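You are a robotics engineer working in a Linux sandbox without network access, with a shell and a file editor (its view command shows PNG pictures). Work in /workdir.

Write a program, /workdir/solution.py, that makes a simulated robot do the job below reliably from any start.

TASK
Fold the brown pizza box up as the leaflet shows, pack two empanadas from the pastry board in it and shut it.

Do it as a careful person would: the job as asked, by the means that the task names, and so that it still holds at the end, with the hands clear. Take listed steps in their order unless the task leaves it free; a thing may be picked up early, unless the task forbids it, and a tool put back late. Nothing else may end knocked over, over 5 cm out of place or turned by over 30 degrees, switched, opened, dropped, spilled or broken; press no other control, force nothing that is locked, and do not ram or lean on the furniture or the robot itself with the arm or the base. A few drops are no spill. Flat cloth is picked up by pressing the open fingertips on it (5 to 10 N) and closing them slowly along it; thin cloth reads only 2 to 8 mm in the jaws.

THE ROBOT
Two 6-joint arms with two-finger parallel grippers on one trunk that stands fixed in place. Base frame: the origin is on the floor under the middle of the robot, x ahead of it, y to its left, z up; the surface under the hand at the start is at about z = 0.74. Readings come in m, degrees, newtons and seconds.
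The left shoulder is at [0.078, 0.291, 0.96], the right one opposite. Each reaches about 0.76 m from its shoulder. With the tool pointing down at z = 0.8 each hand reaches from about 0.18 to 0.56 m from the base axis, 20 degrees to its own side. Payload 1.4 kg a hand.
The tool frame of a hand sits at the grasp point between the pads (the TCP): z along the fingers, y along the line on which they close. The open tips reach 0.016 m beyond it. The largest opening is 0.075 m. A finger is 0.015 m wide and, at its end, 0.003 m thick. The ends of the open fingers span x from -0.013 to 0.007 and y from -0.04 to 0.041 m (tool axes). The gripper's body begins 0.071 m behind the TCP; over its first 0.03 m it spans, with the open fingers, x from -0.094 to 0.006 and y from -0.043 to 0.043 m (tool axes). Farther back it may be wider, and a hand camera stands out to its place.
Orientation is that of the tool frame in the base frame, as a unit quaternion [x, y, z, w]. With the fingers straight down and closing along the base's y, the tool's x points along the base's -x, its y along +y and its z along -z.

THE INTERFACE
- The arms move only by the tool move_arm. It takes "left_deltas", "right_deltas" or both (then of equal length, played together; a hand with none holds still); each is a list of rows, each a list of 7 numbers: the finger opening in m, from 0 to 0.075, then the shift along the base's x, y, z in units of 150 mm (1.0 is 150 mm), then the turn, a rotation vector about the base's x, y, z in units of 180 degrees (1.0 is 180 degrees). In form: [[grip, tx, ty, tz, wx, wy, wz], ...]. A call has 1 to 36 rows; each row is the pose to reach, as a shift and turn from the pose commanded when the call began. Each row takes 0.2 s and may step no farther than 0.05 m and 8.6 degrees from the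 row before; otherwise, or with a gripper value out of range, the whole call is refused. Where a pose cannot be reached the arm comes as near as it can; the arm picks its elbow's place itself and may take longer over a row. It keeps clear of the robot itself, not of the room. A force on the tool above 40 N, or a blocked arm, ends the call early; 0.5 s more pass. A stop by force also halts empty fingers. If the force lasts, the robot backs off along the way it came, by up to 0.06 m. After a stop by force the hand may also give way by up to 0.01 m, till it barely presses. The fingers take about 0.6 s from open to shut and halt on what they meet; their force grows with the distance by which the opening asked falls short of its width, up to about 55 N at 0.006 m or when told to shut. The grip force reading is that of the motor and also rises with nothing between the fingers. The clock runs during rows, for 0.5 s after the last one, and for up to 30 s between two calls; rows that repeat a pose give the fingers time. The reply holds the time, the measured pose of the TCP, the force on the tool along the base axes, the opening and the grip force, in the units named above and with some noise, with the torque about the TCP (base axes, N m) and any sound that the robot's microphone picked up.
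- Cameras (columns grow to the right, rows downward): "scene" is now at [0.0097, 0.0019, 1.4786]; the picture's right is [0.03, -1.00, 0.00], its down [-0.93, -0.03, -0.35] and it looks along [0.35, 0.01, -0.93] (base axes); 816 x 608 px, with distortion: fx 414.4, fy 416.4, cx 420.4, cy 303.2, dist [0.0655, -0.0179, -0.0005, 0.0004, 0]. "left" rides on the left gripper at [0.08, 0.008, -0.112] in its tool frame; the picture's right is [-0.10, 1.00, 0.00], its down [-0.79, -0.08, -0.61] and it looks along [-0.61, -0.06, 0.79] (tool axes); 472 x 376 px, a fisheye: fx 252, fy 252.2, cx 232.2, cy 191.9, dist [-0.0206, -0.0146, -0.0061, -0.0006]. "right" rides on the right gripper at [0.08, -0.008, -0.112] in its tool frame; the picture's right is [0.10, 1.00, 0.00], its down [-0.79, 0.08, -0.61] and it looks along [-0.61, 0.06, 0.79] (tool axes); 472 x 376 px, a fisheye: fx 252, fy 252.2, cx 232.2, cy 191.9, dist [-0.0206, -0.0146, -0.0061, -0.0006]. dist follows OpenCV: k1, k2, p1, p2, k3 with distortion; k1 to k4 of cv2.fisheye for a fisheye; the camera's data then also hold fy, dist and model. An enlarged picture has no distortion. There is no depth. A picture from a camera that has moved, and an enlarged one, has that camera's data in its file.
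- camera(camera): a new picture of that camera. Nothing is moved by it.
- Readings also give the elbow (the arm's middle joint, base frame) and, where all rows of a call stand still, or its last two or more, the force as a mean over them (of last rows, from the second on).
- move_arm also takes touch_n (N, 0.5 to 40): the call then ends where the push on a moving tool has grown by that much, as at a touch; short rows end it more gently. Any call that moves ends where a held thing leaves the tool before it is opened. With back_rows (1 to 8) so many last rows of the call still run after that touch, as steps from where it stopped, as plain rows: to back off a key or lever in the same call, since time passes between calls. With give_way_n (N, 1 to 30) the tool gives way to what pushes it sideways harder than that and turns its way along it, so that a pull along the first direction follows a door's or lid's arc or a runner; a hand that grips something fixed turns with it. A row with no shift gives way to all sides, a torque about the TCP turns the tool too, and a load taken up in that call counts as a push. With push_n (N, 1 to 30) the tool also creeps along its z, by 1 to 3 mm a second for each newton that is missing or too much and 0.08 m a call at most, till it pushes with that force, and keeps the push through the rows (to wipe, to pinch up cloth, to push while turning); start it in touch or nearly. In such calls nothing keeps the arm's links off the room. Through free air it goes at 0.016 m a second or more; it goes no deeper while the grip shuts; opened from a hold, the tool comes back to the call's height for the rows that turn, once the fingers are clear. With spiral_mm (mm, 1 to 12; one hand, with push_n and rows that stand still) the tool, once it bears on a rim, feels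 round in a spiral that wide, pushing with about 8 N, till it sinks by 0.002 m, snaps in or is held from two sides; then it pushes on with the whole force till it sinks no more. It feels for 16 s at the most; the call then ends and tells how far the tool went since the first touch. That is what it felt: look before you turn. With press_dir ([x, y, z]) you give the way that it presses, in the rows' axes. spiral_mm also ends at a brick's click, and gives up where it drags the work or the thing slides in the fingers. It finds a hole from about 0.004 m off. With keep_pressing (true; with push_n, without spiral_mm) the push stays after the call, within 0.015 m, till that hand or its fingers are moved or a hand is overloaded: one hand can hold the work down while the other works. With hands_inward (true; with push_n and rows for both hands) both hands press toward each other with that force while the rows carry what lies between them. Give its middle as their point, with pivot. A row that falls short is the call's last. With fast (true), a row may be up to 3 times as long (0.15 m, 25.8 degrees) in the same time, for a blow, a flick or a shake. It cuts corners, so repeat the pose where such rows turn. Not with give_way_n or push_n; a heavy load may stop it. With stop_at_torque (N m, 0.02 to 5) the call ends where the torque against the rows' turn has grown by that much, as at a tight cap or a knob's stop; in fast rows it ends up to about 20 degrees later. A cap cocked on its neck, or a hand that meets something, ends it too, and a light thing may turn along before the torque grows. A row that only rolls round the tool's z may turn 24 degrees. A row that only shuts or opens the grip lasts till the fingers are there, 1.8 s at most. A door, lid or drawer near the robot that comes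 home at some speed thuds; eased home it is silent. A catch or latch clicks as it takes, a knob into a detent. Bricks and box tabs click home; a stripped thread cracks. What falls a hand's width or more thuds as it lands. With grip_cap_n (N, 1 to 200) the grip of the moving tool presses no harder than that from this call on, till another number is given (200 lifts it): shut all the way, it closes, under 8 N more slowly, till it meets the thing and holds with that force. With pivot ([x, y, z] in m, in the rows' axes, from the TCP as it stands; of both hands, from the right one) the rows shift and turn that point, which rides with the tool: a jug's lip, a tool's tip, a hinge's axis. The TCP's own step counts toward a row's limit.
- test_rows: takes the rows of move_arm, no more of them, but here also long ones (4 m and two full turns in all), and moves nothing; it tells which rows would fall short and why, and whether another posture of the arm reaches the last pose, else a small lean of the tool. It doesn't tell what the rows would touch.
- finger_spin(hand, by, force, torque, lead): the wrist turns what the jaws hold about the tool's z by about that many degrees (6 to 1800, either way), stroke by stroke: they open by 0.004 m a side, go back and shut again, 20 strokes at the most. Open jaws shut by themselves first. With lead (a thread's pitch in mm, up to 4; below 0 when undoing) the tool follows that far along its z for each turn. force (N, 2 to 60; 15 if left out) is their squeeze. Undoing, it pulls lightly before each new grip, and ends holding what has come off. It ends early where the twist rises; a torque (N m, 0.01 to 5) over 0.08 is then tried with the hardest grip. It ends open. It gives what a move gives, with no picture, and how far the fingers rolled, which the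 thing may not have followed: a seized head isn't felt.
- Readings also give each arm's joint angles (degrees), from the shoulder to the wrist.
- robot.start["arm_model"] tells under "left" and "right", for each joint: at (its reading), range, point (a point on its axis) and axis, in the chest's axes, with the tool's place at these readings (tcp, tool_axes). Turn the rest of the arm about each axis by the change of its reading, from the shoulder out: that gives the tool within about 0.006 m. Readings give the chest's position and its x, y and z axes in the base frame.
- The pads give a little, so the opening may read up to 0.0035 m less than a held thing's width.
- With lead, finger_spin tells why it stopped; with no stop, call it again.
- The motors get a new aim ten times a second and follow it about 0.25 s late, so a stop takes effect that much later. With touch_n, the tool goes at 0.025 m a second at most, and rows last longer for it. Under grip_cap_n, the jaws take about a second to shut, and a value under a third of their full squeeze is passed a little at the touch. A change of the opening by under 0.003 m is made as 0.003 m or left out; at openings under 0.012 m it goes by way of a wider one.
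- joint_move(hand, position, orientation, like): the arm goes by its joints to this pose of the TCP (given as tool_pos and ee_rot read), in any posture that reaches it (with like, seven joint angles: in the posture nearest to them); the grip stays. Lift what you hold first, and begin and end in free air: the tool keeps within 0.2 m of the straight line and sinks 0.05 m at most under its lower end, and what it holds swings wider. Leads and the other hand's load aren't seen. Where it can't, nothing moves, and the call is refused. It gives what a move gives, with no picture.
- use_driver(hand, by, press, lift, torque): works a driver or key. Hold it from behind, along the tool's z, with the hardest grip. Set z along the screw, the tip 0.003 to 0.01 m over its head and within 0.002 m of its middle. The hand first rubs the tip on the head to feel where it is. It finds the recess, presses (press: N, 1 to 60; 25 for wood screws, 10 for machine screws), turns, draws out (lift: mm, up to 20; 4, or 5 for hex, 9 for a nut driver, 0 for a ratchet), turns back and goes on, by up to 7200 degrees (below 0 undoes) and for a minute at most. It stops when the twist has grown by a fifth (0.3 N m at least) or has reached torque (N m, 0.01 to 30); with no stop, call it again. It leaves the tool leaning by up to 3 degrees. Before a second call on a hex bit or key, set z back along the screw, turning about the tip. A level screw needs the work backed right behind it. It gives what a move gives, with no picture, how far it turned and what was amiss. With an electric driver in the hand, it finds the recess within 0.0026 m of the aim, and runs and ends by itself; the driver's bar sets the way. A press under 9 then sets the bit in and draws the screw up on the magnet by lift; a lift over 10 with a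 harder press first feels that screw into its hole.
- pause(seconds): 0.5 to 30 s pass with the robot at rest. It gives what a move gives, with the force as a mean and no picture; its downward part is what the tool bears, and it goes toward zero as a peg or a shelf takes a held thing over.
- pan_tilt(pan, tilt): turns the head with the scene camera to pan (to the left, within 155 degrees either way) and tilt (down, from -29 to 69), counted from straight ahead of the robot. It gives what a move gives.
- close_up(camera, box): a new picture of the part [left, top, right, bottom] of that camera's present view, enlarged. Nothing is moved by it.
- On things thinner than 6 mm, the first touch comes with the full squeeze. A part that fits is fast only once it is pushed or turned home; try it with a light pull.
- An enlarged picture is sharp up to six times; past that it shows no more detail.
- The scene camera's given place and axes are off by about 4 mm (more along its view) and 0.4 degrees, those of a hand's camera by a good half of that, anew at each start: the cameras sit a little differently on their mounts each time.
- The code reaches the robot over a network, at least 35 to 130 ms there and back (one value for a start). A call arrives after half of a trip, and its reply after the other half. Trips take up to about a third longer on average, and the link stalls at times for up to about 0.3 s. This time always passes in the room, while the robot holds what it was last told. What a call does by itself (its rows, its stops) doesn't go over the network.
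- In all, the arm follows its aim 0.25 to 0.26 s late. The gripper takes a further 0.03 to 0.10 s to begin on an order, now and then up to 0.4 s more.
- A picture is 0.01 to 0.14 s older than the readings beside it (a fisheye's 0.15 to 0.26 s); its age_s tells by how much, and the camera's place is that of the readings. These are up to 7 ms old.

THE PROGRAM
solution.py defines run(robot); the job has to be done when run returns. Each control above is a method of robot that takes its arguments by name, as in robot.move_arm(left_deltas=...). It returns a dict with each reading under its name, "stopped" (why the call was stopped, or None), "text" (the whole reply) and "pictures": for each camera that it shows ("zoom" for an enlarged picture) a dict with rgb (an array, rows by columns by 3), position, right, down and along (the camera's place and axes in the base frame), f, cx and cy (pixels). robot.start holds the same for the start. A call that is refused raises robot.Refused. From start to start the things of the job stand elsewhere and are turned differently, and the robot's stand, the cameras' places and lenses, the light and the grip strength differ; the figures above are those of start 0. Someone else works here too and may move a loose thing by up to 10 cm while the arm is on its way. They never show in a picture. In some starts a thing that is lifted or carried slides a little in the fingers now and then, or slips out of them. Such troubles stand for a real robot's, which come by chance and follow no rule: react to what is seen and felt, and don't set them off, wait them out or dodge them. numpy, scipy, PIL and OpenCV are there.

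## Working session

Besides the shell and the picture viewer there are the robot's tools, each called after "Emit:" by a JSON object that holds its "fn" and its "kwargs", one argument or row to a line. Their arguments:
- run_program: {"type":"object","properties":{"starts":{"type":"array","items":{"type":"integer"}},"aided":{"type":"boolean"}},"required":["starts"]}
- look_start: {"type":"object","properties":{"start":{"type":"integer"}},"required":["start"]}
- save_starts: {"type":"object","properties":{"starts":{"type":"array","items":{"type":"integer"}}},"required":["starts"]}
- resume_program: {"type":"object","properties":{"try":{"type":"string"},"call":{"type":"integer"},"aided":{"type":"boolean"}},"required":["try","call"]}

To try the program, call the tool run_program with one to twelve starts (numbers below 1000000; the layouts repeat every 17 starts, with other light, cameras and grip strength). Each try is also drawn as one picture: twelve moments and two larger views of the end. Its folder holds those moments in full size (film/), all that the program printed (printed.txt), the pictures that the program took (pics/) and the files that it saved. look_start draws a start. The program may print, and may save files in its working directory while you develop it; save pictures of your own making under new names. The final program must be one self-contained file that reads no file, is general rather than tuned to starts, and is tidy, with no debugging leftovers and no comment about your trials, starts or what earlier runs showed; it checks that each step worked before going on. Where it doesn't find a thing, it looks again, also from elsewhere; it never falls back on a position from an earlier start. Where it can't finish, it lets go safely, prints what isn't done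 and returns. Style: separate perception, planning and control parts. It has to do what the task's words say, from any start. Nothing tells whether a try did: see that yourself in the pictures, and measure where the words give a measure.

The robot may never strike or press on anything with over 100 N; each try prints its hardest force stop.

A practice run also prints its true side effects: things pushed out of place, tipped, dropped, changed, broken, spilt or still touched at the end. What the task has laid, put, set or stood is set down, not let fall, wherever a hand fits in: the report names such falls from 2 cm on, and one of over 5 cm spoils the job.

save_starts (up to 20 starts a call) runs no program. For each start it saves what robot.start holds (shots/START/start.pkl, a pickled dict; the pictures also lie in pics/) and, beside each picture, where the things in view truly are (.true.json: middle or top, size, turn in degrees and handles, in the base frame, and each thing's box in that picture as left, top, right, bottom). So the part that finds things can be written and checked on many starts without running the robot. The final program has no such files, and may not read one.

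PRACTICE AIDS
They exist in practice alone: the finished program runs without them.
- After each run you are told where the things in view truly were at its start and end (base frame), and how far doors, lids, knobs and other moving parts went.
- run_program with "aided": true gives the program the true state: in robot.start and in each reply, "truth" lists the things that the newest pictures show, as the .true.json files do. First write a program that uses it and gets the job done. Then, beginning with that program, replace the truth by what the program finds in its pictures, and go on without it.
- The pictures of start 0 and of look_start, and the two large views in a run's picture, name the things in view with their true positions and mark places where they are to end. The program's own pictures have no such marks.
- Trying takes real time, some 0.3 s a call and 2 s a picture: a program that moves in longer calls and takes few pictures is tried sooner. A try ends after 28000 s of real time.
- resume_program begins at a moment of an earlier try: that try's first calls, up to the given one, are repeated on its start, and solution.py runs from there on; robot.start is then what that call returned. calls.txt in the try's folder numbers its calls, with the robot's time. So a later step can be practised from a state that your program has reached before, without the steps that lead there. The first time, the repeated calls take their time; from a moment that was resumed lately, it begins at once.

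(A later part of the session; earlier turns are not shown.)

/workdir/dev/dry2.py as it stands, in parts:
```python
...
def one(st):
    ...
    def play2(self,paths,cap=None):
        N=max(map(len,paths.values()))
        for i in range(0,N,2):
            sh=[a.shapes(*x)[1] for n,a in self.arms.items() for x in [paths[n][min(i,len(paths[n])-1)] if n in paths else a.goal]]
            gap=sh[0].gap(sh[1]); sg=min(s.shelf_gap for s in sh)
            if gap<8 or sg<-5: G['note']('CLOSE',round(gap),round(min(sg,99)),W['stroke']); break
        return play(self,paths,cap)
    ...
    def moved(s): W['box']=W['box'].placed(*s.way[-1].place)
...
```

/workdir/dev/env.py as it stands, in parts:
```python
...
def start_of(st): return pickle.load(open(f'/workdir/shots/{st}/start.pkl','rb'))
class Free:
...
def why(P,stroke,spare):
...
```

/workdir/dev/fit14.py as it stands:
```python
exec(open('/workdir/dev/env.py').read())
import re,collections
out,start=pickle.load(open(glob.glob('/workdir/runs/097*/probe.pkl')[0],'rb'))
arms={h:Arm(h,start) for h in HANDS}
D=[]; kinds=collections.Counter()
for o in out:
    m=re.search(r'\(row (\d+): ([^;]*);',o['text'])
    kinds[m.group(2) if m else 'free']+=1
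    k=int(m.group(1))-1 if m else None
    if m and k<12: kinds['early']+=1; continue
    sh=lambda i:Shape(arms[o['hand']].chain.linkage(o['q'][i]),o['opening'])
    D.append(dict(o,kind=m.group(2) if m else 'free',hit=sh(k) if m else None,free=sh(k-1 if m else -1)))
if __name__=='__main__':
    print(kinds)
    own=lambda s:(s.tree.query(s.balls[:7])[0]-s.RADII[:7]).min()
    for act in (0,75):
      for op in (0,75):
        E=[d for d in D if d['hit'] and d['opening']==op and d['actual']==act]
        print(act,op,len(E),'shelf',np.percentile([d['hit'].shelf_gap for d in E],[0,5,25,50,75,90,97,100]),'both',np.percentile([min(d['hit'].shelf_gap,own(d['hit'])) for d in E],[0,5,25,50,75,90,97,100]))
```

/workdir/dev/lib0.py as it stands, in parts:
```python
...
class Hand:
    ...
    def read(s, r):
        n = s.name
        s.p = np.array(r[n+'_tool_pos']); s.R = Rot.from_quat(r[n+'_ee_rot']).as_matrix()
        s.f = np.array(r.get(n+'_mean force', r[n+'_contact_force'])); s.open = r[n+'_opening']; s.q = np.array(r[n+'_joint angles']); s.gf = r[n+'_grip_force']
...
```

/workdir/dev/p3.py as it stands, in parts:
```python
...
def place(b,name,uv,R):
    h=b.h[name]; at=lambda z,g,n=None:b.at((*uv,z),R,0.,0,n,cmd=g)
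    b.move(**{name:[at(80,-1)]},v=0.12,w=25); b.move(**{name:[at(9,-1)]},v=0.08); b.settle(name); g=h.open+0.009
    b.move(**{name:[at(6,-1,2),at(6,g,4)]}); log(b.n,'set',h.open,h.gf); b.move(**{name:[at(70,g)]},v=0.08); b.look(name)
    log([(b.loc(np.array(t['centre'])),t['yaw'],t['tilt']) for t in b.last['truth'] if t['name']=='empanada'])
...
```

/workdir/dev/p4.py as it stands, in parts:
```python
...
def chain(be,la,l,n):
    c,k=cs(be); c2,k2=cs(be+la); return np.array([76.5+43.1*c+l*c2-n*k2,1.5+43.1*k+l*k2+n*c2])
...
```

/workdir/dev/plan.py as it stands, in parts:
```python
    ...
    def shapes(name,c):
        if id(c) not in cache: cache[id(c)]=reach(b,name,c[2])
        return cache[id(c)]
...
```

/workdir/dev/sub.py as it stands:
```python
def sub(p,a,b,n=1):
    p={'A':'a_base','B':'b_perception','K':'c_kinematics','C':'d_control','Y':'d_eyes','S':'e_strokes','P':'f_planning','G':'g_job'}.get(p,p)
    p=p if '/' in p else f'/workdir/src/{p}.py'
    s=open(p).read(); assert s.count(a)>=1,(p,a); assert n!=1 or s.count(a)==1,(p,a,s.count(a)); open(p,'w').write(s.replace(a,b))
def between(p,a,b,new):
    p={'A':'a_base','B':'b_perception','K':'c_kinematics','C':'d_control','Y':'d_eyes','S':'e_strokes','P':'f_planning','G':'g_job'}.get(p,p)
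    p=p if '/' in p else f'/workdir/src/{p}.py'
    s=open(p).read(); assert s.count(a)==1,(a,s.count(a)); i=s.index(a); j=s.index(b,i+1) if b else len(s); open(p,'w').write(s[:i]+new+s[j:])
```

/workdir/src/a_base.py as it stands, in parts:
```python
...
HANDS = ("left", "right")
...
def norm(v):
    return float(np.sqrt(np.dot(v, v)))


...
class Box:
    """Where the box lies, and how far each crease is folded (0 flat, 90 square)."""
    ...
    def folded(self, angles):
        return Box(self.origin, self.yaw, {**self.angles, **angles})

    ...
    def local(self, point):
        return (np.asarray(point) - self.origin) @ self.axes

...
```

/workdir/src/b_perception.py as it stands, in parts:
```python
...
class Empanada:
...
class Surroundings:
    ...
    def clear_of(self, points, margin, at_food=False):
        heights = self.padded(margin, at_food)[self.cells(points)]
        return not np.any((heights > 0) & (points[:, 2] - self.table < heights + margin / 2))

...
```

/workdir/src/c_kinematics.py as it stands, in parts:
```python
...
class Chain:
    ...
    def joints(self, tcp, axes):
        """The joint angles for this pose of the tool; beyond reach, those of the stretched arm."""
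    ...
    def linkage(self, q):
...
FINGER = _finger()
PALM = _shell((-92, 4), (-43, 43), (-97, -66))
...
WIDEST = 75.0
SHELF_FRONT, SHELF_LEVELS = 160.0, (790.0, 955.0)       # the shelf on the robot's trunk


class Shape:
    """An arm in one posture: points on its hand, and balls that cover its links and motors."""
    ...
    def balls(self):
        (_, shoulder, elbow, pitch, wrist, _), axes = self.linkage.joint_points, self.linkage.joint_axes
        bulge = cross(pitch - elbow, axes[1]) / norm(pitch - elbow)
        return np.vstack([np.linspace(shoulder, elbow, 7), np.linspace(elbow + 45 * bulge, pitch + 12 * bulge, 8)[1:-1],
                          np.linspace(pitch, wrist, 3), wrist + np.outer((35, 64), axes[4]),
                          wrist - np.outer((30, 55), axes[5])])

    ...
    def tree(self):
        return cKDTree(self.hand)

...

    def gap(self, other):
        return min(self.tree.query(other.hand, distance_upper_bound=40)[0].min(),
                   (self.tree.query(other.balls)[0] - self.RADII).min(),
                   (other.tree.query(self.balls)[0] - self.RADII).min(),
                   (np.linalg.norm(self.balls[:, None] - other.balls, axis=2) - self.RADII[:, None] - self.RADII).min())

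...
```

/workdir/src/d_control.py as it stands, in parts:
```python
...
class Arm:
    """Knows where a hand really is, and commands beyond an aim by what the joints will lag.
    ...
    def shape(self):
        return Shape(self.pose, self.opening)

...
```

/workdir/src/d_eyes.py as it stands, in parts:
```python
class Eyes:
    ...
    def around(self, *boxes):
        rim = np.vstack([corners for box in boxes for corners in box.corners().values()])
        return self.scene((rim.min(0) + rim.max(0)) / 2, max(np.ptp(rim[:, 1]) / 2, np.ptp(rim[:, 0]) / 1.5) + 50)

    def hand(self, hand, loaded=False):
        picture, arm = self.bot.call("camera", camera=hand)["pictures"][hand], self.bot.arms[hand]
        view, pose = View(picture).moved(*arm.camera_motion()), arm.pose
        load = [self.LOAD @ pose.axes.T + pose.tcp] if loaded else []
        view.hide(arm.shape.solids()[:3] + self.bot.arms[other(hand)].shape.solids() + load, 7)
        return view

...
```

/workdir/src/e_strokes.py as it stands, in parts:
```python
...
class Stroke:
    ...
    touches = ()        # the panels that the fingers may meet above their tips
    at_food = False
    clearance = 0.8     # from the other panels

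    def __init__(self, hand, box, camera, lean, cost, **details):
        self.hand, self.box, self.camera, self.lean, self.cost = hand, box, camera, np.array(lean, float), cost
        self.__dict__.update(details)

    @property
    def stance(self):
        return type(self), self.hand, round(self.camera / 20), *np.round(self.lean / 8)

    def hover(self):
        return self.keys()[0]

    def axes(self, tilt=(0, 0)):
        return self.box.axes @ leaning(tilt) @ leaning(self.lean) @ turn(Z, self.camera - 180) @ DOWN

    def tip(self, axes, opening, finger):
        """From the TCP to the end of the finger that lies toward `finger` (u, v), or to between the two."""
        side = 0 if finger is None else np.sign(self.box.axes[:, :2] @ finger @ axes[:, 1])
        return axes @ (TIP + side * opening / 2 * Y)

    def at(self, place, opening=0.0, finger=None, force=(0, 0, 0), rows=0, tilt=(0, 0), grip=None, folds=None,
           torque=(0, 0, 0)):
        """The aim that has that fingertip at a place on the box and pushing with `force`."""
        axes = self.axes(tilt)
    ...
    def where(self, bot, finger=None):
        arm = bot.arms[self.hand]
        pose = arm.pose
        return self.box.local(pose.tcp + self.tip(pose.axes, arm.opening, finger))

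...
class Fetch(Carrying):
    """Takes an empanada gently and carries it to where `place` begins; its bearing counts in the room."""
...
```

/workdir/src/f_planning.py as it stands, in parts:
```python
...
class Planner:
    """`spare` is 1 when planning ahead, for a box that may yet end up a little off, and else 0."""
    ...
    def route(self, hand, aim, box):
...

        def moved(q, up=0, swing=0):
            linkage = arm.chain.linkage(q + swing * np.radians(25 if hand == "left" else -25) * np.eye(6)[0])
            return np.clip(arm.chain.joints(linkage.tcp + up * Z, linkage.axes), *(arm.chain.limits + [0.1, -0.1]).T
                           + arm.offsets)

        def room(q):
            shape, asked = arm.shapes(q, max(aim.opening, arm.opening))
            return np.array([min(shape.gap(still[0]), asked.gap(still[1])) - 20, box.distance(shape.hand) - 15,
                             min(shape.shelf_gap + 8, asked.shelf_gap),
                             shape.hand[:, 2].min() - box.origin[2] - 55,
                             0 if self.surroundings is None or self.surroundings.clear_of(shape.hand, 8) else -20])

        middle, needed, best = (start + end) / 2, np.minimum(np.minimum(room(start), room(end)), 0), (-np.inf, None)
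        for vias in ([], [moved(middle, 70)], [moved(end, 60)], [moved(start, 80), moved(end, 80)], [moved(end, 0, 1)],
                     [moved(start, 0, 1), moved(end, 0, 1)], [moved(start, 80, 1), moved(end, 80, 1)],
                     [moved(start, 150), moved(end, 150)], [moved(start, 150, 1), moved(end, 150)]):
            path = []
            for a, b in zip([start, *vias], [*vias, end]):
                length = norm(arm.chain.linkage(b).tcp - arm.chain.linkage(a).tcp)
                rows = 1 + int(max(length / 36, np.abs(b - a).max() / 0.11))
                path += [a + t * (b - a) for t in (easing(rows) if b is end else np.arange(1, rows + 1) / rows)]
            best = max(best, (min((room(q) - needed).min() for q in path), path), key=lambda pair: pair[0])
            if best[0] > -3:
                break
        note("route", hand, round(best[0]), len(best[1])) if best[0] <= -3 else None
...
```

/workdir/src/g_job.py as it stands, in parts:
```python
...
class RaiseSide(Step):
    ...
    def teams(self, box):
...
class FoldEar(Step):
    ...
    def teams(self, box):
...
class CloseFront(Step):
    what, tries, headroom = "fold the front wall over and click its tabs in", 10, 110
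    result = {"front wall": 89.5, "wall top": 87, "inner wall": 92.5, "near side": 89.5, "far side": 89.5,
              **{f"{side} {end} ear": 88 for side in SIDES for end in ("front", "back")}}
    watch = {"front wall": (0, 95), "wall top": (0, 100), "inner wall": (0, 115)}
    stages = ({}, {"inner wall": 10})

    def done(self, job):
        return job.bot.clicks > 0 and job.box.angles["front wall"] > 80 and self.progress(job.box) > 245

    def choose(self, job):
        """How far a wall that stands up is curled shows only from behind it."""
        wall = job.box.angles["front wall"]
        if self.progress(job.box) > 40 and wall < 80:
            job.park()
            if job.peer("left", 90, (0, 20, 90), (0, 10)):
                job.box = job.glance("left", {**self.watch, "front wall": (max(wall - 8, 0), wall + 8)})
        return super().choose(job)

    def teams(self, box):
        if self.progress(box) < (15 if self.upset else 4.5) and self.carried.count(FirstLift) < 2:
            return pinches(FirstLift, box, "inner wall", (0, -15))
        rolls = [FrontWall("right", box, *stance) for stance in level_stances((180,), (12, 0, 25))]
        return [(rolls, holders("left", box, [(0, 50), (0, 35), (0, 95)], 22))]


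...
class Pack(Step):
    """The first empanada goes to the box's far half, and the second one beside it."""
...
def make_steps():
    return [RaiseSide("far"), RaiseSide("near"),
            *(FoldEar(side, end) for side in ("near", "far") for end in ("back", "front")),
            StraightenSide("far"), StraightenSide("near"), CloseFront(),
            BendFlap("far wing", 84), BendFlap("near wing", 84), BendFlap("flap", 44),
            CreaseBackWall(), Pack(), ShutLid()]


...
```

```bash
cd /workdir; cat > /tmp/t2.py <<'E'
__name__='x'
exec(open('/workdir/dev/fit14.py').read())
def pts(d,key):
    s=d[key]; return Shape(s.linkage,d['actual'])
H=[(pts(d,'hit'),pts(d,'free'),d) for d in D if d['hit']]; F=[(pts(d,'free'),d) for d in D if not d['hit']]
def gap(s,op,p):
    front,lo,hi,m=p[:4]
    x,_,z=np.vstack([s.hand,s.balls[-7:]]).T
    b=np.maximum(lo-z,z-hi); dx=x-front
    g=np.where((b>0)&(dx>0),np.hypot(dx,b),np.maximum(dx,b)); g[-7:]-=s.RADII[-7:]
    return g.min()-m
own=lambda s:(s.tree.query(np.vstack([s.balls[:7],s.balls[0]-45*Z]))[0]).min()
O=[(own(a)+own(b))/2 for a,b,d in H]; OF=[own(a) for a,d in F]
def res(p):
    return np.r_[[min((gap(a,d['actual'],p)+gap(b,d['actual'],p))/2,o-p[4]) for (a,b,d),o in zip(H,O)],[min(0,gap(a,d['actual'],p),o-p[4]) for (a,d),o in zip(F,OF)]]
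for x0 in ([175,840,880,5,50],[160,820,890,10,50]):
    r=least_squares(res,x0,loss='soft_l1',f_scale=3,diff_step=0.003,max_nfev=25); print(r.x,r.cost)
    e=res(r.x)
    for act in (0,75): print(np.percentile([x for x,h in zip(e,H) if h[2]['actual']==act],[0,2,10,25,50,75,90,98,100]))
    print(np.percentile(e[len(H):],[0,2,10,25]))
for i in list(np.argsort(-e)[:14])+list(np.argsort(e[:len(H)])[:8]):
    a,b,d=H[i]; j=a.hand[:,0].argmin(); print(round(e[i]),d['hand'],d['actual'],'tcp',a.linkage.tcp,'minx',a.hand[j],a.local[j],'own',round(O[i]))
E
python3 /tmp/t2.py
```

```text
[185.8 844.5 849.4  -1.5  39.1] 3843.9150089773325
[-23.8 -13.6  -3.   -0.8  -0.6   0.2   3.5   8.8 138.2]
[-24.2 -11.3  -0.9  -0.7  -0.1   2.2   8.9  14.7 105.4]
[-18.2  -7.3  -0.5   0. ]
[201.5 823.3 863.3 -19.   39.2] 3877.344433162741
[-21.4 -14.2  -3.9  -0.9  -0.6   0.2   3.9  10.  141.8]
[-23.9 -11.4  -1.   -0.7  -0.1   2.6   7.8  14.8 109. ]
[-18.4  -7.9  -0.3   0. ]
142 left 0 tcp [  58.2    7.5 1002.5] minx [ -98.8   60.7 1061.5] [ 102.  -20. -142.] own 214
109 right 75 tcp [ 93.4   9.2 973.1] minx [ -21.7   36.8 1048.6] [-92.  43. -97.] own 176
25 right 0 tcp [286.6 -91.7 702. ] minx [130.8 -58.5 776.6] [ 102.   20. -142.] own 236
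21 left 75 tcp [195.9 286.1 896.4] minx [123.  223.1 969.8] [-92. -43. -66.] own 60
20 left 75 tcp [245.5 364.1 722.5] minx [172.4 433.5 781.9] [-94.   41.2 -56. ] own 181
19 right 75 tcp [ 194.2 -255.6  953. ] minx [ 117.8 -266.  1000.4] [  6.  -59.5 -68. ] own 58
17 right 75 tcp [291.   11.4 711.4] minx [135.2 -17.3 787.9] [ 102.   20. -142.] own 273
15 left 75 tcp [193.  285.2 929.4] minx [ 108.6  233.2 1028.9] [-92. -43. -97.] own 54
15 left 75 tcp [191.  281.6 864.2] minx [148.8 286.5 861. ] [  1.  -39.5  16. ] own 77
15 right 75 tcp [174.5  -8.9 875.8] minx [ 54.6  73.8 974.6] [ 102.  -20. -142.] own 216
14 right 0 tcp [ 165.5 -217.6  876.1] minx [ 140.3 -237.6  948.1] [  4.  43. -66.] own 80
14 right 75 tcp [ 230.9 -152.7  764.5] minx [ 113.3 -184.1  891.6] [ 102.  -20. -142.] own 117
14 right 75 tcp [ 259.7 -145.7  777.2] minx [ 138.3 -206.2  889.4] [ 102.  -20. -142.] own 111
13 left 75 tcp [200.  357.  924.2] minx [ 98.8 419.2 999.1] [-92.  43. -97.] own 52
-24 right 75 tcp [216.9  -9.9 750. ] minx [122.9 -41.9 895.3] [ 102.   20. -142.] own 181
-24 left 75 tcp [248.4 -22.3 751.3] minx [ 151.5 -118.   785.8] [-92. -43. -97.] own 195
-22 right 75 tcp [275.6 -54.  717.1] minx [157.8   0.8 770.4] [-92.  43. -97.] own 238
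-22 left 75 tcp [265.  184.1 735.7] minx [181.  177.7 768.9] [  6.  -59.5 -68. ] own 127
-21 left 0 tcp [240.4 -27.4 766. ] minx [148.7  11.6 911.1] [ 102.  -20. -142.] own 171
-19 left 0 tcp [211.5  68.7 741. ] minx [149.6  99.5 902.9] [ 102.  -20. -142.] own 173
-17 right 0 tcp [242.6   4.5 777.8] minx [158.  114.5 798.7] [-92.  43. -97.] own 169
-16 left 0 tcp [236.3   8.6 749.1] minx [140.1 104.7 860.9] [ 102.  -20. -142.] own 199
```

```bash
cd /workdir; cat > /tmp/t2.py <<'E'
__name__='x'
exec(open('/workdir/dev/fit14.py').read())
n=len(FINGER)
zs=np.arange(770,1000,15)
print('z     ',' '.join('%4d'%z for z in zs))
for act in (0,75):
  S=[Shape(d['free'].linkage,act) for d in D if d['actual']==act]
  for name,sel in (('tips',lambda s:s.hand[:2*n][s.local[:2*n,2]>-20]),('carr',lambda s:s.hand[:2*n][(s.local[:2*n,2]<-50)]),('palm',lambda s:s.hand[2*n:2*n+len(PALM)]),('cam',lambda s:s.hand[2*n+len(PALM):]),('j5',lambda s:s.balls[-3:-2]-(41,0,0)),('wrist',lambda s:s.balls[[-5,-2,-1]]-(33,0,0))):
    P=np.vstack([sel(s) for s in S])
    for y0,y1 in ((0,150),(150,340)):
        Q=P[(abs(P[:,1])>=y0)&(abs(P[:,1])<y1)]
        print('%2d %-5s'%(act,name),' '.join('%4d'%Q[abs(Q[:,2]-z)<7.5][:,0].min(initial=999) for z in zs),y0)
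E
python3 /tmp/t2.py
```

```text
z       770  785  800  815  830  845  860  875  890  905  920  935  950  965  980  995
 0 tips   149  157  161  162  161  162  114  116  114  108  108  108  103   82   38   36 0
 0 tips   148  157  161  164  162  161  150  140  137  131  116  115  111  103   68   62 150
 0 carr   169  167  171  171  170  163  148  142  127  125  123  122  121   84   71   68 0
 0 carr   183  172  162  169  169  167  134  132  141  146  137  130  130  129   95   91 150
 0 palm   156  153  150  156  155  154  146  131  121  120  110  108  107   90   69   46 0
 0 palm   198  161  159  155  155  156  151  112  110  108  115  109  107  107   72   66 150
 0 cam    136  137  140  149  149  142  107  107  106  108  107  112  102   79   57   52 0
 0 cam    999  208  155  155  153  146  108  108  107  108  107  110   99   91   83   75 150
 0 j5     999  999  999  272  223  171  176  209  152  156  167  141  166  156  165  181 0
 0 j5     999  999  999  999  277  999  153  154  240  158  207  187  195  201  205  112 150
 0 wrist  999  999  999  169  173  164  158  156  145  143  142  130  128  119  117  108 0
 0 wrist  999  999  999  204  201  177  174  168  157  161  149  130  125  114  104  120 150
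75 tips   152  156  162  164  165  164  115  107   97   92   89   80   52   11    5    6 0
75 tips   154  158  162  162  165  162  116  105  103  103  104  105  109   62   56   53 150
75 carr   149  146  148  163  165  165  164  147  132  125  119   95   67   64   71   67 0
75 carr   152  157  159  163  163  164  163  148  132  128  125  116   93   91   87   83 150
75 palm   161  157  155  152  164  160  170  160  145  123  113  109   90   81   79   75 0
75 palm   149  147  151  156  168  164  172  171  158  137  129  119  115   91   92   92 150
75 cam    136  132  140  148  145  142  108  107  107  106  107   69   66   63   60   28 0
75 cam    164  153  149  145  145  144  109  107  109  106  107  109   93   91   89   74 150
75 j5     999  999  999  999  274  257  189  178  175  183  212  173  202  165  203  173 0
75 j5     999  999  999  999  293  293  160  273  201  207  216  197  220  164  219  214 150
75 wrist  999  999  181  187  168  161  159  150  149  154  158  153  176  130  118  127 0
75 wrist  999  999  999  169  222  168  171  163  160  151  156  161  149  124  139  113 150
```

```bash
cd /workdir; cat > /tmp/t2.py <<'E'
__name__='x'
exec(open('/workdir/dev/fit14.py').read())
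H=[(Shape(d['hit'].linkage,d['actual']),Shape(d['free'].linkage,d['actual']),d) for d in D if d['hit']]; F=[(Shape(d['free'].linkage,d['actual']),d) for d in D if not d['hit']]
def sd(P,p):
    x,y,z=P.T; out=[]
    for front,lo,hi in ((161,p[0],p[1]),(106,700,p[2])):
        b=np.maximum(lo-z,z-hi); dx=x-front
        out.append(np.where((b>0)&(dx>0),np.hypot(dx,b),np.maximum(dx,b)))
    return np.minimum(*out)
def gap(s,op,p):
    x0,x1,w,z0,z1=p[3:8]
    extra=np.array([(x,sg*(op/2+w),z) for x in np.linspace(x0,x1,5) for sg in(-1,1) for z in np.linspace(z0,z1,3)])@s.linkage.axes.T+s.linkage.tcp
    g=sd(np.vstack([s.hand,extra,s.balls[-7:]]),p); g[-7:]-=s.RADII[-7:]
    return g.min()
own=lambda s:(s.tree.query(np.vstack([s.balls[:7],s.balls[0]-45*Z,s.balls[0]-90*Z]))[0]).min()
O=[(own(a)+own(b))/2 for a,b,d in H]; OF=[own(a) for a,d in F]
def res(p):
    return np.r_[[min((gap(a,d['actual'],p)+gap(b,d['actual'],p))/2,o-p[8]) for (a,b,d),o in zip(H,O)],[min(0,gap(a,d['actual'],p),o-p[8]) for (a,d),o in zip(F,OF)]]
for x0 in ([805,850,955,-90,0,35,-90,-66,50],[805,850,955,-50,-20,45,-80,-70,50]):
    r=least_squares(res,x0,loss='soft_l1',f_scale=3,diff_step=0.003,max_nfev=25); print(r.x,r.cost)
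    e=res(r.x)
    for act in (0,75): print(np.percentile([x for x,h in zip(e,H) if h[2]['actual']==act],[0,2,10,25,50,75,90,98,100]))
    print(np.percentile(e[len(H):],[0,2,10,25]))
for i in list(np.argsort(-e)[:10]):
    a,b,d=H[i]; j=sd(a.hand,r.x).argmin(); print(round(e[i]),d['hand'],d['actual'],'tcp',a.linkage.tcp,'near',a.hand[j],a.local[j],'own',round(O[i]))
E
python3 /tmp/t2.py
```

```text
[797.2 852.3 941.4 -89.4   5.3  24.7 -68.2 -45.2  37.8] 4036.5992126057995
[-21.8 -12.4  -7.9  -4.8  -1.5   0.9   3.    6.   44.7]
[-18.5 -13.3  -5.2  -1.9   0.4   2.6   5.1  11.1  20.5]
[-18.5  -8.5  -0.8   0. ]
[797.  852.3 941.2 -89.5   5.2  24.7 -68.2 -45.2  37.9] 4036.7930035105337
[-21.8 -12.4  -7.9  -4.8  -1.5   0.9   3.    5.9  44.9]
[-18.5 -13.3  -5.3  -2.    0.4   2.6   5.1  11.1  20.3]
[-18.4  -8.7  -0.9   0. ]
45 left 0 tcp [  58.2    7.5 1002.5] near [ 61.2   2.5 986.3] [ 6.  2. 16.] own 214
20 right 75 tcp [ 194.2 -255.6  953. ] near [ 139.2 -302.   958.3] [-40.4 -50.5 -32. ] own 58
16 left 75 tcp [193.  285.2 929.4] near [125.3 267.8 958.7] [-48.8 -49.7 -30. ] own 54
12 right 75 tcp [ 161.6 -359.4  912.4] near [ 119.  -361.2  913.4] [ 1.  39.5 16. ] own 50
12 right 75 tcp [ 93.4   9.2 973.1] near [ 72.2 -21.7 952.7] [ 1.  39.5 16. ] own 176
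12 left 75 tcp [146.2 220.7 983.9] near [119.1 232.2 952.5] [ 6.  39.5 16. ] own 50
12 left 75 tcp [173.8 334.2 955.8] near [131.5 338.9 950.5] [-10.7  41.5   0. ] own 49
11 left 75 tcp [155.9 243.5 950.5] near [113.2 235.9 945.8] [  6.  -42.5  -8. ] own 49
11 left 75 tcp [136.1 234.1 963.5] near [122.  272.6 950.4] [ 6.  39.5 16. ] own 49
10 left 0 tcp [222.  329.6 848.6] near [116.7 275.4 938.1] [ 102.   20. -106.] own 48
```

```bash
cd /workdir; python3 - <<'E'
exec(open('/workdir/dev/sub.py').read())
sub('K','''SHELF_FRONT, SHELF_LEVELS = 160.0, (790.0, 955.0)       # the shelf on the robot's trunk
''','''TRUNK = ((165, 790, 860), (115, 0, 955), (70, 0, 1500))     # its shelf, chest and mast: front, bottom and top
''')
between('K','''    @property
    def shelf_gap''','''    def gap(self, other)''','''    @property
    def trunk_gap(self):
        """How far the hand and wrist are from the robot's trunk and from the arm's own shoulder."""
        x, _, z = np.vstack([self.hand, self.balls[-7:]]).T
        front, bottom, top = np.array(TRUNK).T[:, :, None]
        beside = np.maximum(np.maximum(bottom - z, z - top), 0)
        gaps = np.where(beside > 0, np.hypot(np.maximum(x - front, 0), beside), x - front).min(0)
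        shoulder = np.linalg.norm(self.hand - self.balls[:3, None], axis=2).min() - 58
        return min(gaps[:-7].min(), (gaps[-7:] - self.RADII[-7:]).min(), shoulder)

''')
sub('P','shelf_gap','trunk_gap',0)
sub('/workdir/dev/env.py','shelf_gap','trunk_gap',0)
E
grep -n "shelf_gap" src/*.py dev/dry2.py dev/hooks.py; cat > /tmp/t2.py <<'E'
exec(open('/workdir/dev/env.py').read())
st=start_of(10)
arms={h:Arm(h,st) for h in HANDS}; P=Planner(arms); P.surroundings=Free()
ang={}
for s in make_steps()[:-2]: ang.update(s.result)
box=Box((388.5,94.1,740),-8.6).folded({**ang,'back wall':34})
step=Pack(); step.loose=[Empanada(np.array([252,-206.]),94,754)]
for f in sorted(step.teams(box,step.GRASPS)[0][0],key=lambda f:f.cost)[:26]:
    sh=P.shapes(f,0)
    print(round(f.cost,1),f.camera,f.grasp,f.place.camera,[round(a.trunk_gap) for a,b in sh][:4] if sh else why(P,f,0)[:3])
f=Fetch('right',box,284,(14,-6),0,empanada=Empanada(np.array([249,-204.]),104,740))
for up in (36,20,0):
    a=f.around(up,75); s=Shape(arms['right'].chain.linkage(arms['right'].chain.joints(a.tcp,a.axes)),75); print(s.trunk_gap,s.hand[s.hand[:,0].argmin()])
E
python3 /tmp/t2.py
```

```text
dev/dry2.py:32:            gap=sh[0].gap(sh[1]); sg=min(s.shelf_gap for s in sh)
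0.0 274 (24, 0) 270 [37, 30, 48, 79]
0.0 94 (24, 0) 270 ['k0:qj5=-4', 'k0:qpj5=-4', 'k1:qj5=-4']
0.5 274 (24, 0) 90 ['k4:qj5=-10', 'k4:qpj5=-10', 'k5:qj5=-37']
0.5 94 (24, 0) 90 ['k0:qj5=-4', 'k0:qpj5=-4', 'k1:qj5=-4']
0.5 274 (32, 0) 270 [36, 30, 47, 79]
0.5 94 (32, 0) 270 ['k0:qj5=-11', 'k0:qpj5=-11', 'k1:qj5=-11']
0.7 274 (14, 0) 270 ['k7:qj2=2']
0.7 94 (14, 0) 270 ['k7:qj2=2']
1.0 274 (32, 0) 90 ['k4:qj5=-15', 'k4:qpj5=-15', 'k5:qj5=-40']
1.0 94 (32, 0) 90 ['k0:qj5=-11', 'k0:qpj5=-11', 'k1:qj5=-11']
1.2 274 (14, 0) 90 ['k4:qj5=-4', 'k4:qpj5=-4', 'k5:qj5=-34']
1.2 94 (14, 0) 90 ['k3:qj5=-5', 'k3:qpj5=-5', 'k4:qj5=-13']
1.2 274 (24, -6) 270 [30, 22, 40, 72]
1.2 274 (24, 6) 270 [45, 37, 56, 88]
1.2 94 (24, -6) 270 ['k0:qj5=-2', 'k0:qpj5=-2', 'k1:qj5=-2']
1.2 94 (24, 6) 270 ['k0:qj5=-6', 'k0:qpj5=-6', 'k1:qj5=-6']
1.3 274 (4, 0) 270 ['k7:qj2=-8', 'k7:qpj2=-8', 'k8:qj2=-8']
1.3 94 (4, 0) 270 ['k7:qj2=-8', 'k7:qpj2=-8', 'k8:qj2=-8']
1.7 274 (24, -6) 90 ['k4:qj5=-11', 'k4:qpj5=-11', 'k5:qj5=-40']
1.7 274 (24, 6) 90 ['k4:qj5=-8', 'k4:qpj5=-8', 'k5:qj5=-34']
1.7 94 (24, -6) 90 ['k0:qj5=-2', 'k0:qpj5=-2', 'k1:qj5=-2']
1.7 94 (24, 6) 90 ['k0:qj5=-6', 'k0:qpj5=-6', 'k1:qj5=-6']
1.7 274 (32, -6) 270 [29, 22, 40, 71]
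1.7 274 (32, 6) 270 [44, 38, 56, 87]
1.7 94 (32, -6) 270 ['k0:qj5=-9', 'k0:qpj5=-9', 'k1:qj5=-9']
1.7 94 (32, 6) 270 ['k0:qj5=-14', 'k0:qpj5=-14', 'k1:qj5=-14']
17.872466124232616 [ 179.  -153.5  909. ]
15.649309604709082 [ 179.  -153.5  893. ]
14.78752103267437 [ 179.  -153.5  873. ]
```

```bash
cd /workdir; python3 - <<'E'
exec(open('/workdir/dev/sub.py').read())
sub('P','''        def moved(q, up=0, swing=0):
            linkage = arm.chain.linkage(q + swing * np.radians(25 if hand == "left" else -25) * np.eye(6)[0])
            return np.clip(arm.chain.joints(linkage.tcp + up * Z, linkage.axes), *(arm.chain.limits + [0.1, -0.1]).T
                           + arm.offsets)
''','''        def moved(q, up=0, swing=0, back=0):
            linkage = arm.chain.linkage(q + swing * np.radians(25 if hand == "left" else -25) * np.eye(6)[0])
            return np.clip(arm.chain.joints(linkage.tcp + up * Z - back * X, linkage.axes),
                           *(arm.chain.limits + [0.1, -0.1]).T + arm.offsets)
''')
sub('P','''                             0 if self.surroundings is None or self.surroundings.clear_of(shape.hand, 8) else -20])
''','''                             -9 * sum(not self.surroundings.clear_of(shape.hand, margin)
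                                      for margin in (8, 4) if self.surroundings)])
''')
sub('P','''                     [moved(start, 150), moved(end, 150)], [moved(start, 150, 1), moved(end, 150)]):
''','''                     [moved(start, 30, back=70)], [moved(end, 30, back=70)],
                     [moved(start, 80, back=90), moved(end, 80)], [moved(start, 80), moved(end, 80, back=90)],
                     [moved(start, 150), moved(end, 150)], [moved(start, 150, 1), moved(end, 150)]):
''')
sub('/workdir/dev/dry2.py','shelf_gap','trunk_gap')
E
grep "edges\|relocation\|STEP\|SETB\|strokes" runs/096_start65/log.txt | sed 's/  */ /g; s/TRUE.*|/|/; s/fold the front wall over and click its tabs in/FRONT/; s/[FN][BF]E=[0-9]* //g' | cut -c1-170 | awk 'NR<4 || $1>=280' | head -44
```

```text
7 6s edges ((326.0), (526.304755153858))
9 6s relocation (Drag(left, 90, [ 0. 15.]), Drag(right, 270, [ 0. -15.])) [475. 150. 15.] spare 1 serves 5 of 21
129 176s STEP raise the far side box [463.9 148.1 14.5] |463,143,14
296 374s STEP fold the near front ear in box [464.5 148.2 14.9] FBE=-34 FFE=-34 FS=89 NFE=-22 NS=80 |463,143,15
296 374s strokes (EarFold(right, 110, [-9. 0.]), Hold(left, 135, [ 0. 10.]))
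323 410s STEP fold the far back ear in box [464.5 148.2 14.9] FBE=-34 FFE=-34 FS=89 NS=79 |463,143,15
323 410s strokes (EarFold(left, 270, [ 0. 12.]), Hold(right, 230, [-20. -25.]))
350 450s STEP fold the far front ear in box [464.5 148.2 14.9] FFE=-34 FS=81 NS=79 |464,143,15
352 450s relocation (Tow(left, 90, [-11. 0.]),) [445. 240. -25.] spare 0 serves 1 of 14
367 496s strokes (EarFold(left, 110, [-9. 0.]), Hold(right, 320, [-20. -25.]))
394 537s STEP straighten the far side box [447.8 243.8 -24.9] FS=72 NS=79 |446,239,-25
396 537s relocation (Tow(left, 90, [-11. 0.]),) [430. 180. 5.] spare 1 serves 3 of 13
411 560s strokes (Straighten(left, 90, [ 5. 15.]), Hold(right, 230, [ 0. -25.]))
430 588s STEP straighten the near side box [431.4 179.8 5.9] FS=90 NS=79 |430,174,6
430 588s strokes (Straighten(right, 270, [-14. 0.]), Hold(left, 135, [ 0. 10.]))
449 615s STEP FRONT box [431.2 179.8 5.9] FS=90 NS=85 |430,174,6
449 615s strokes (FirstLift(left, 180, [-0. 0.]),)
469 643s STEP FRONT box [432.2 175.8 5.8] FS=90 IW=2 NS=85 |431,170,6
469 643s strokes (FirstLift(left, 180, [-10. 0.]),)
489 671s STEP FRONT box [432.7 169.6 5.9] FS=90 IW=3 NS=85 |432,164,6
491 671s relocation (Tow(left, 90, [-5.1 0. ]),) [430. 150. 5.] spare 0 serves 4 of 11
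508 694s relocation (Tow(left, 90, [-5.1 0. ]),) [430. 150. 5.] spare 0 serves 4 of 11
525 716s relocation (Tow(left, 90, [-5.1 0. ]),) [430. 150. 5.] spare 0 serves 4 of 11
525 716s SETBACK FRONT the hands cannot reach
527 716s STEP FRONT box [431.4 153.9 5.6] FS=90 IW=3 NS=85 |430,148,6
527 716s strokes (FirstLift(right, 180, [-20. 0.]),)
547 750s STEP FRONT box [430.4 154.9 5.4] FS=90 IW=7 NS=85 WT=1 |429,149,5
549 750s relocation (Tow(left, 90, [-5.1 0. ]),) [430. 150. 5.] spare 0 serves 4 of 11
551 750s relocation (Tow(left, 90, [-5.1 0. ]),) [430. 150. 5.] spare 0 serves 4 of 11
553 750s relocation (Tow(left, 90, [-5.1 0. ]),) [430. 150. 5.] spare 0 serves 4 of 11
553 750s SETBACK FRONT the hands cannot reach
555 750s STEP FRONT box [430.4 154.9 5.4] FS=90 IW=7 NS=85 WT=1 |429,149,5
555 750s strokes (FirstLift(right, 180, [-20. 0.]),)
573 794s STEP FRONT box [429.9 156.1 5.2] FS=90 IW=14 NS=85 |429,151,5
575 794s relocation (Tow(left, 90, [-5.1 0. ]),) [430. 150. 5.] spare 0 serves 4 of 11
592 816s relocation (Tow(left, 90, [-5.1 0. ]),) [430. 150. 5.] spare 0 serves 4 of 11
594 816s relocation (Tow(left, 90, [-5.1 0. ]),) [430. 150. 5.] spare 0 serves 4 of 11
594 816s SETBACK FRONT the hands cannot reach
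596 816s STEP FRONT box [430.5 155.2 5.7] FS=90 IW=14 NS=85 |429,150,6
596 816s strokes (FirstLift(right, 180, [-20. 0.]),)
614 853s STEP FRONT box [430.2 155.5 5.5] FS=90 IW=16 NS=85 WT=1 |429,150,5
616 853s relocation (Tow(left, 90, [-5.1 0. ]),) [430. 150. 5.] spare 0 serves 4 of 11
618 853s relocation (Tow(left, 90, [-5.1 0. ]),) [430. 150. 5.] spare 0 serves 4 of 11
620 853s relocation (Tow(left, 90, [-5.1 0. ]),) [430. 150. 5.] spare 0 serves 4 of 11
```

```bash
cd /workdir; ls; wc -l src/*.py; ls runs | tail -20; cat dev/build.py
```

```text
dev
pics
runs
shots
solution.py
src
src_081
src_084
src_091
start0
   199 src/a_base.py
   458 src/b_perception.py
   150 src/c_kinematics.py
   298 src/d_control.py
   126 src/d_eyes.py
   809 src/e_strokes.py
   189 src/f_planning.py
   486 src/g_job.py
  2715 total
085_start56
086_start57
087_start57
088_start57
089_start53
090_start60
091_start51
092_start51
093_start51
094_start51
095_start51
096_start61
096_start62
096_start63
096_start64
096_start65
096_start66
096_start67
096_start68
097_start61
import sys,re,ast
parts='a_base b_perception c_kinematics d_control d_eyes e_strokes f_planning g_job'.split()
src=''.join(open(f'/workdir/src/{p}.py').read() for p in parts)
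def dev(options):
    return src+f'\nDEV_OPTIONS = {options!r}\n'+open('/workdir/dev/hooks.py').read()
def final():
    lines=[l for l in src.split('\n') if not re.search(r'\bnote(_\w+)?\(',l)]
    out='\n'.join(lines)
    out=re.sub(r'except Setback as setback:','except Setback:',out)
    ast.parse(out); assert 'dev_' not in out
    return out
if __name__=='__main__':
    if sys.argv[1:2]==['final']: text=final()
    else:
        o={}
        for a in sys.argv[1:]:
            k,v=a.split('=',1); o[k]={'1':True,'0':False}.get(v,v)
        text=dev(o)
    ast.parse(text); open('/workdir/solution.py','w').write(text); print('built',text.count('\n'),'lines')
```

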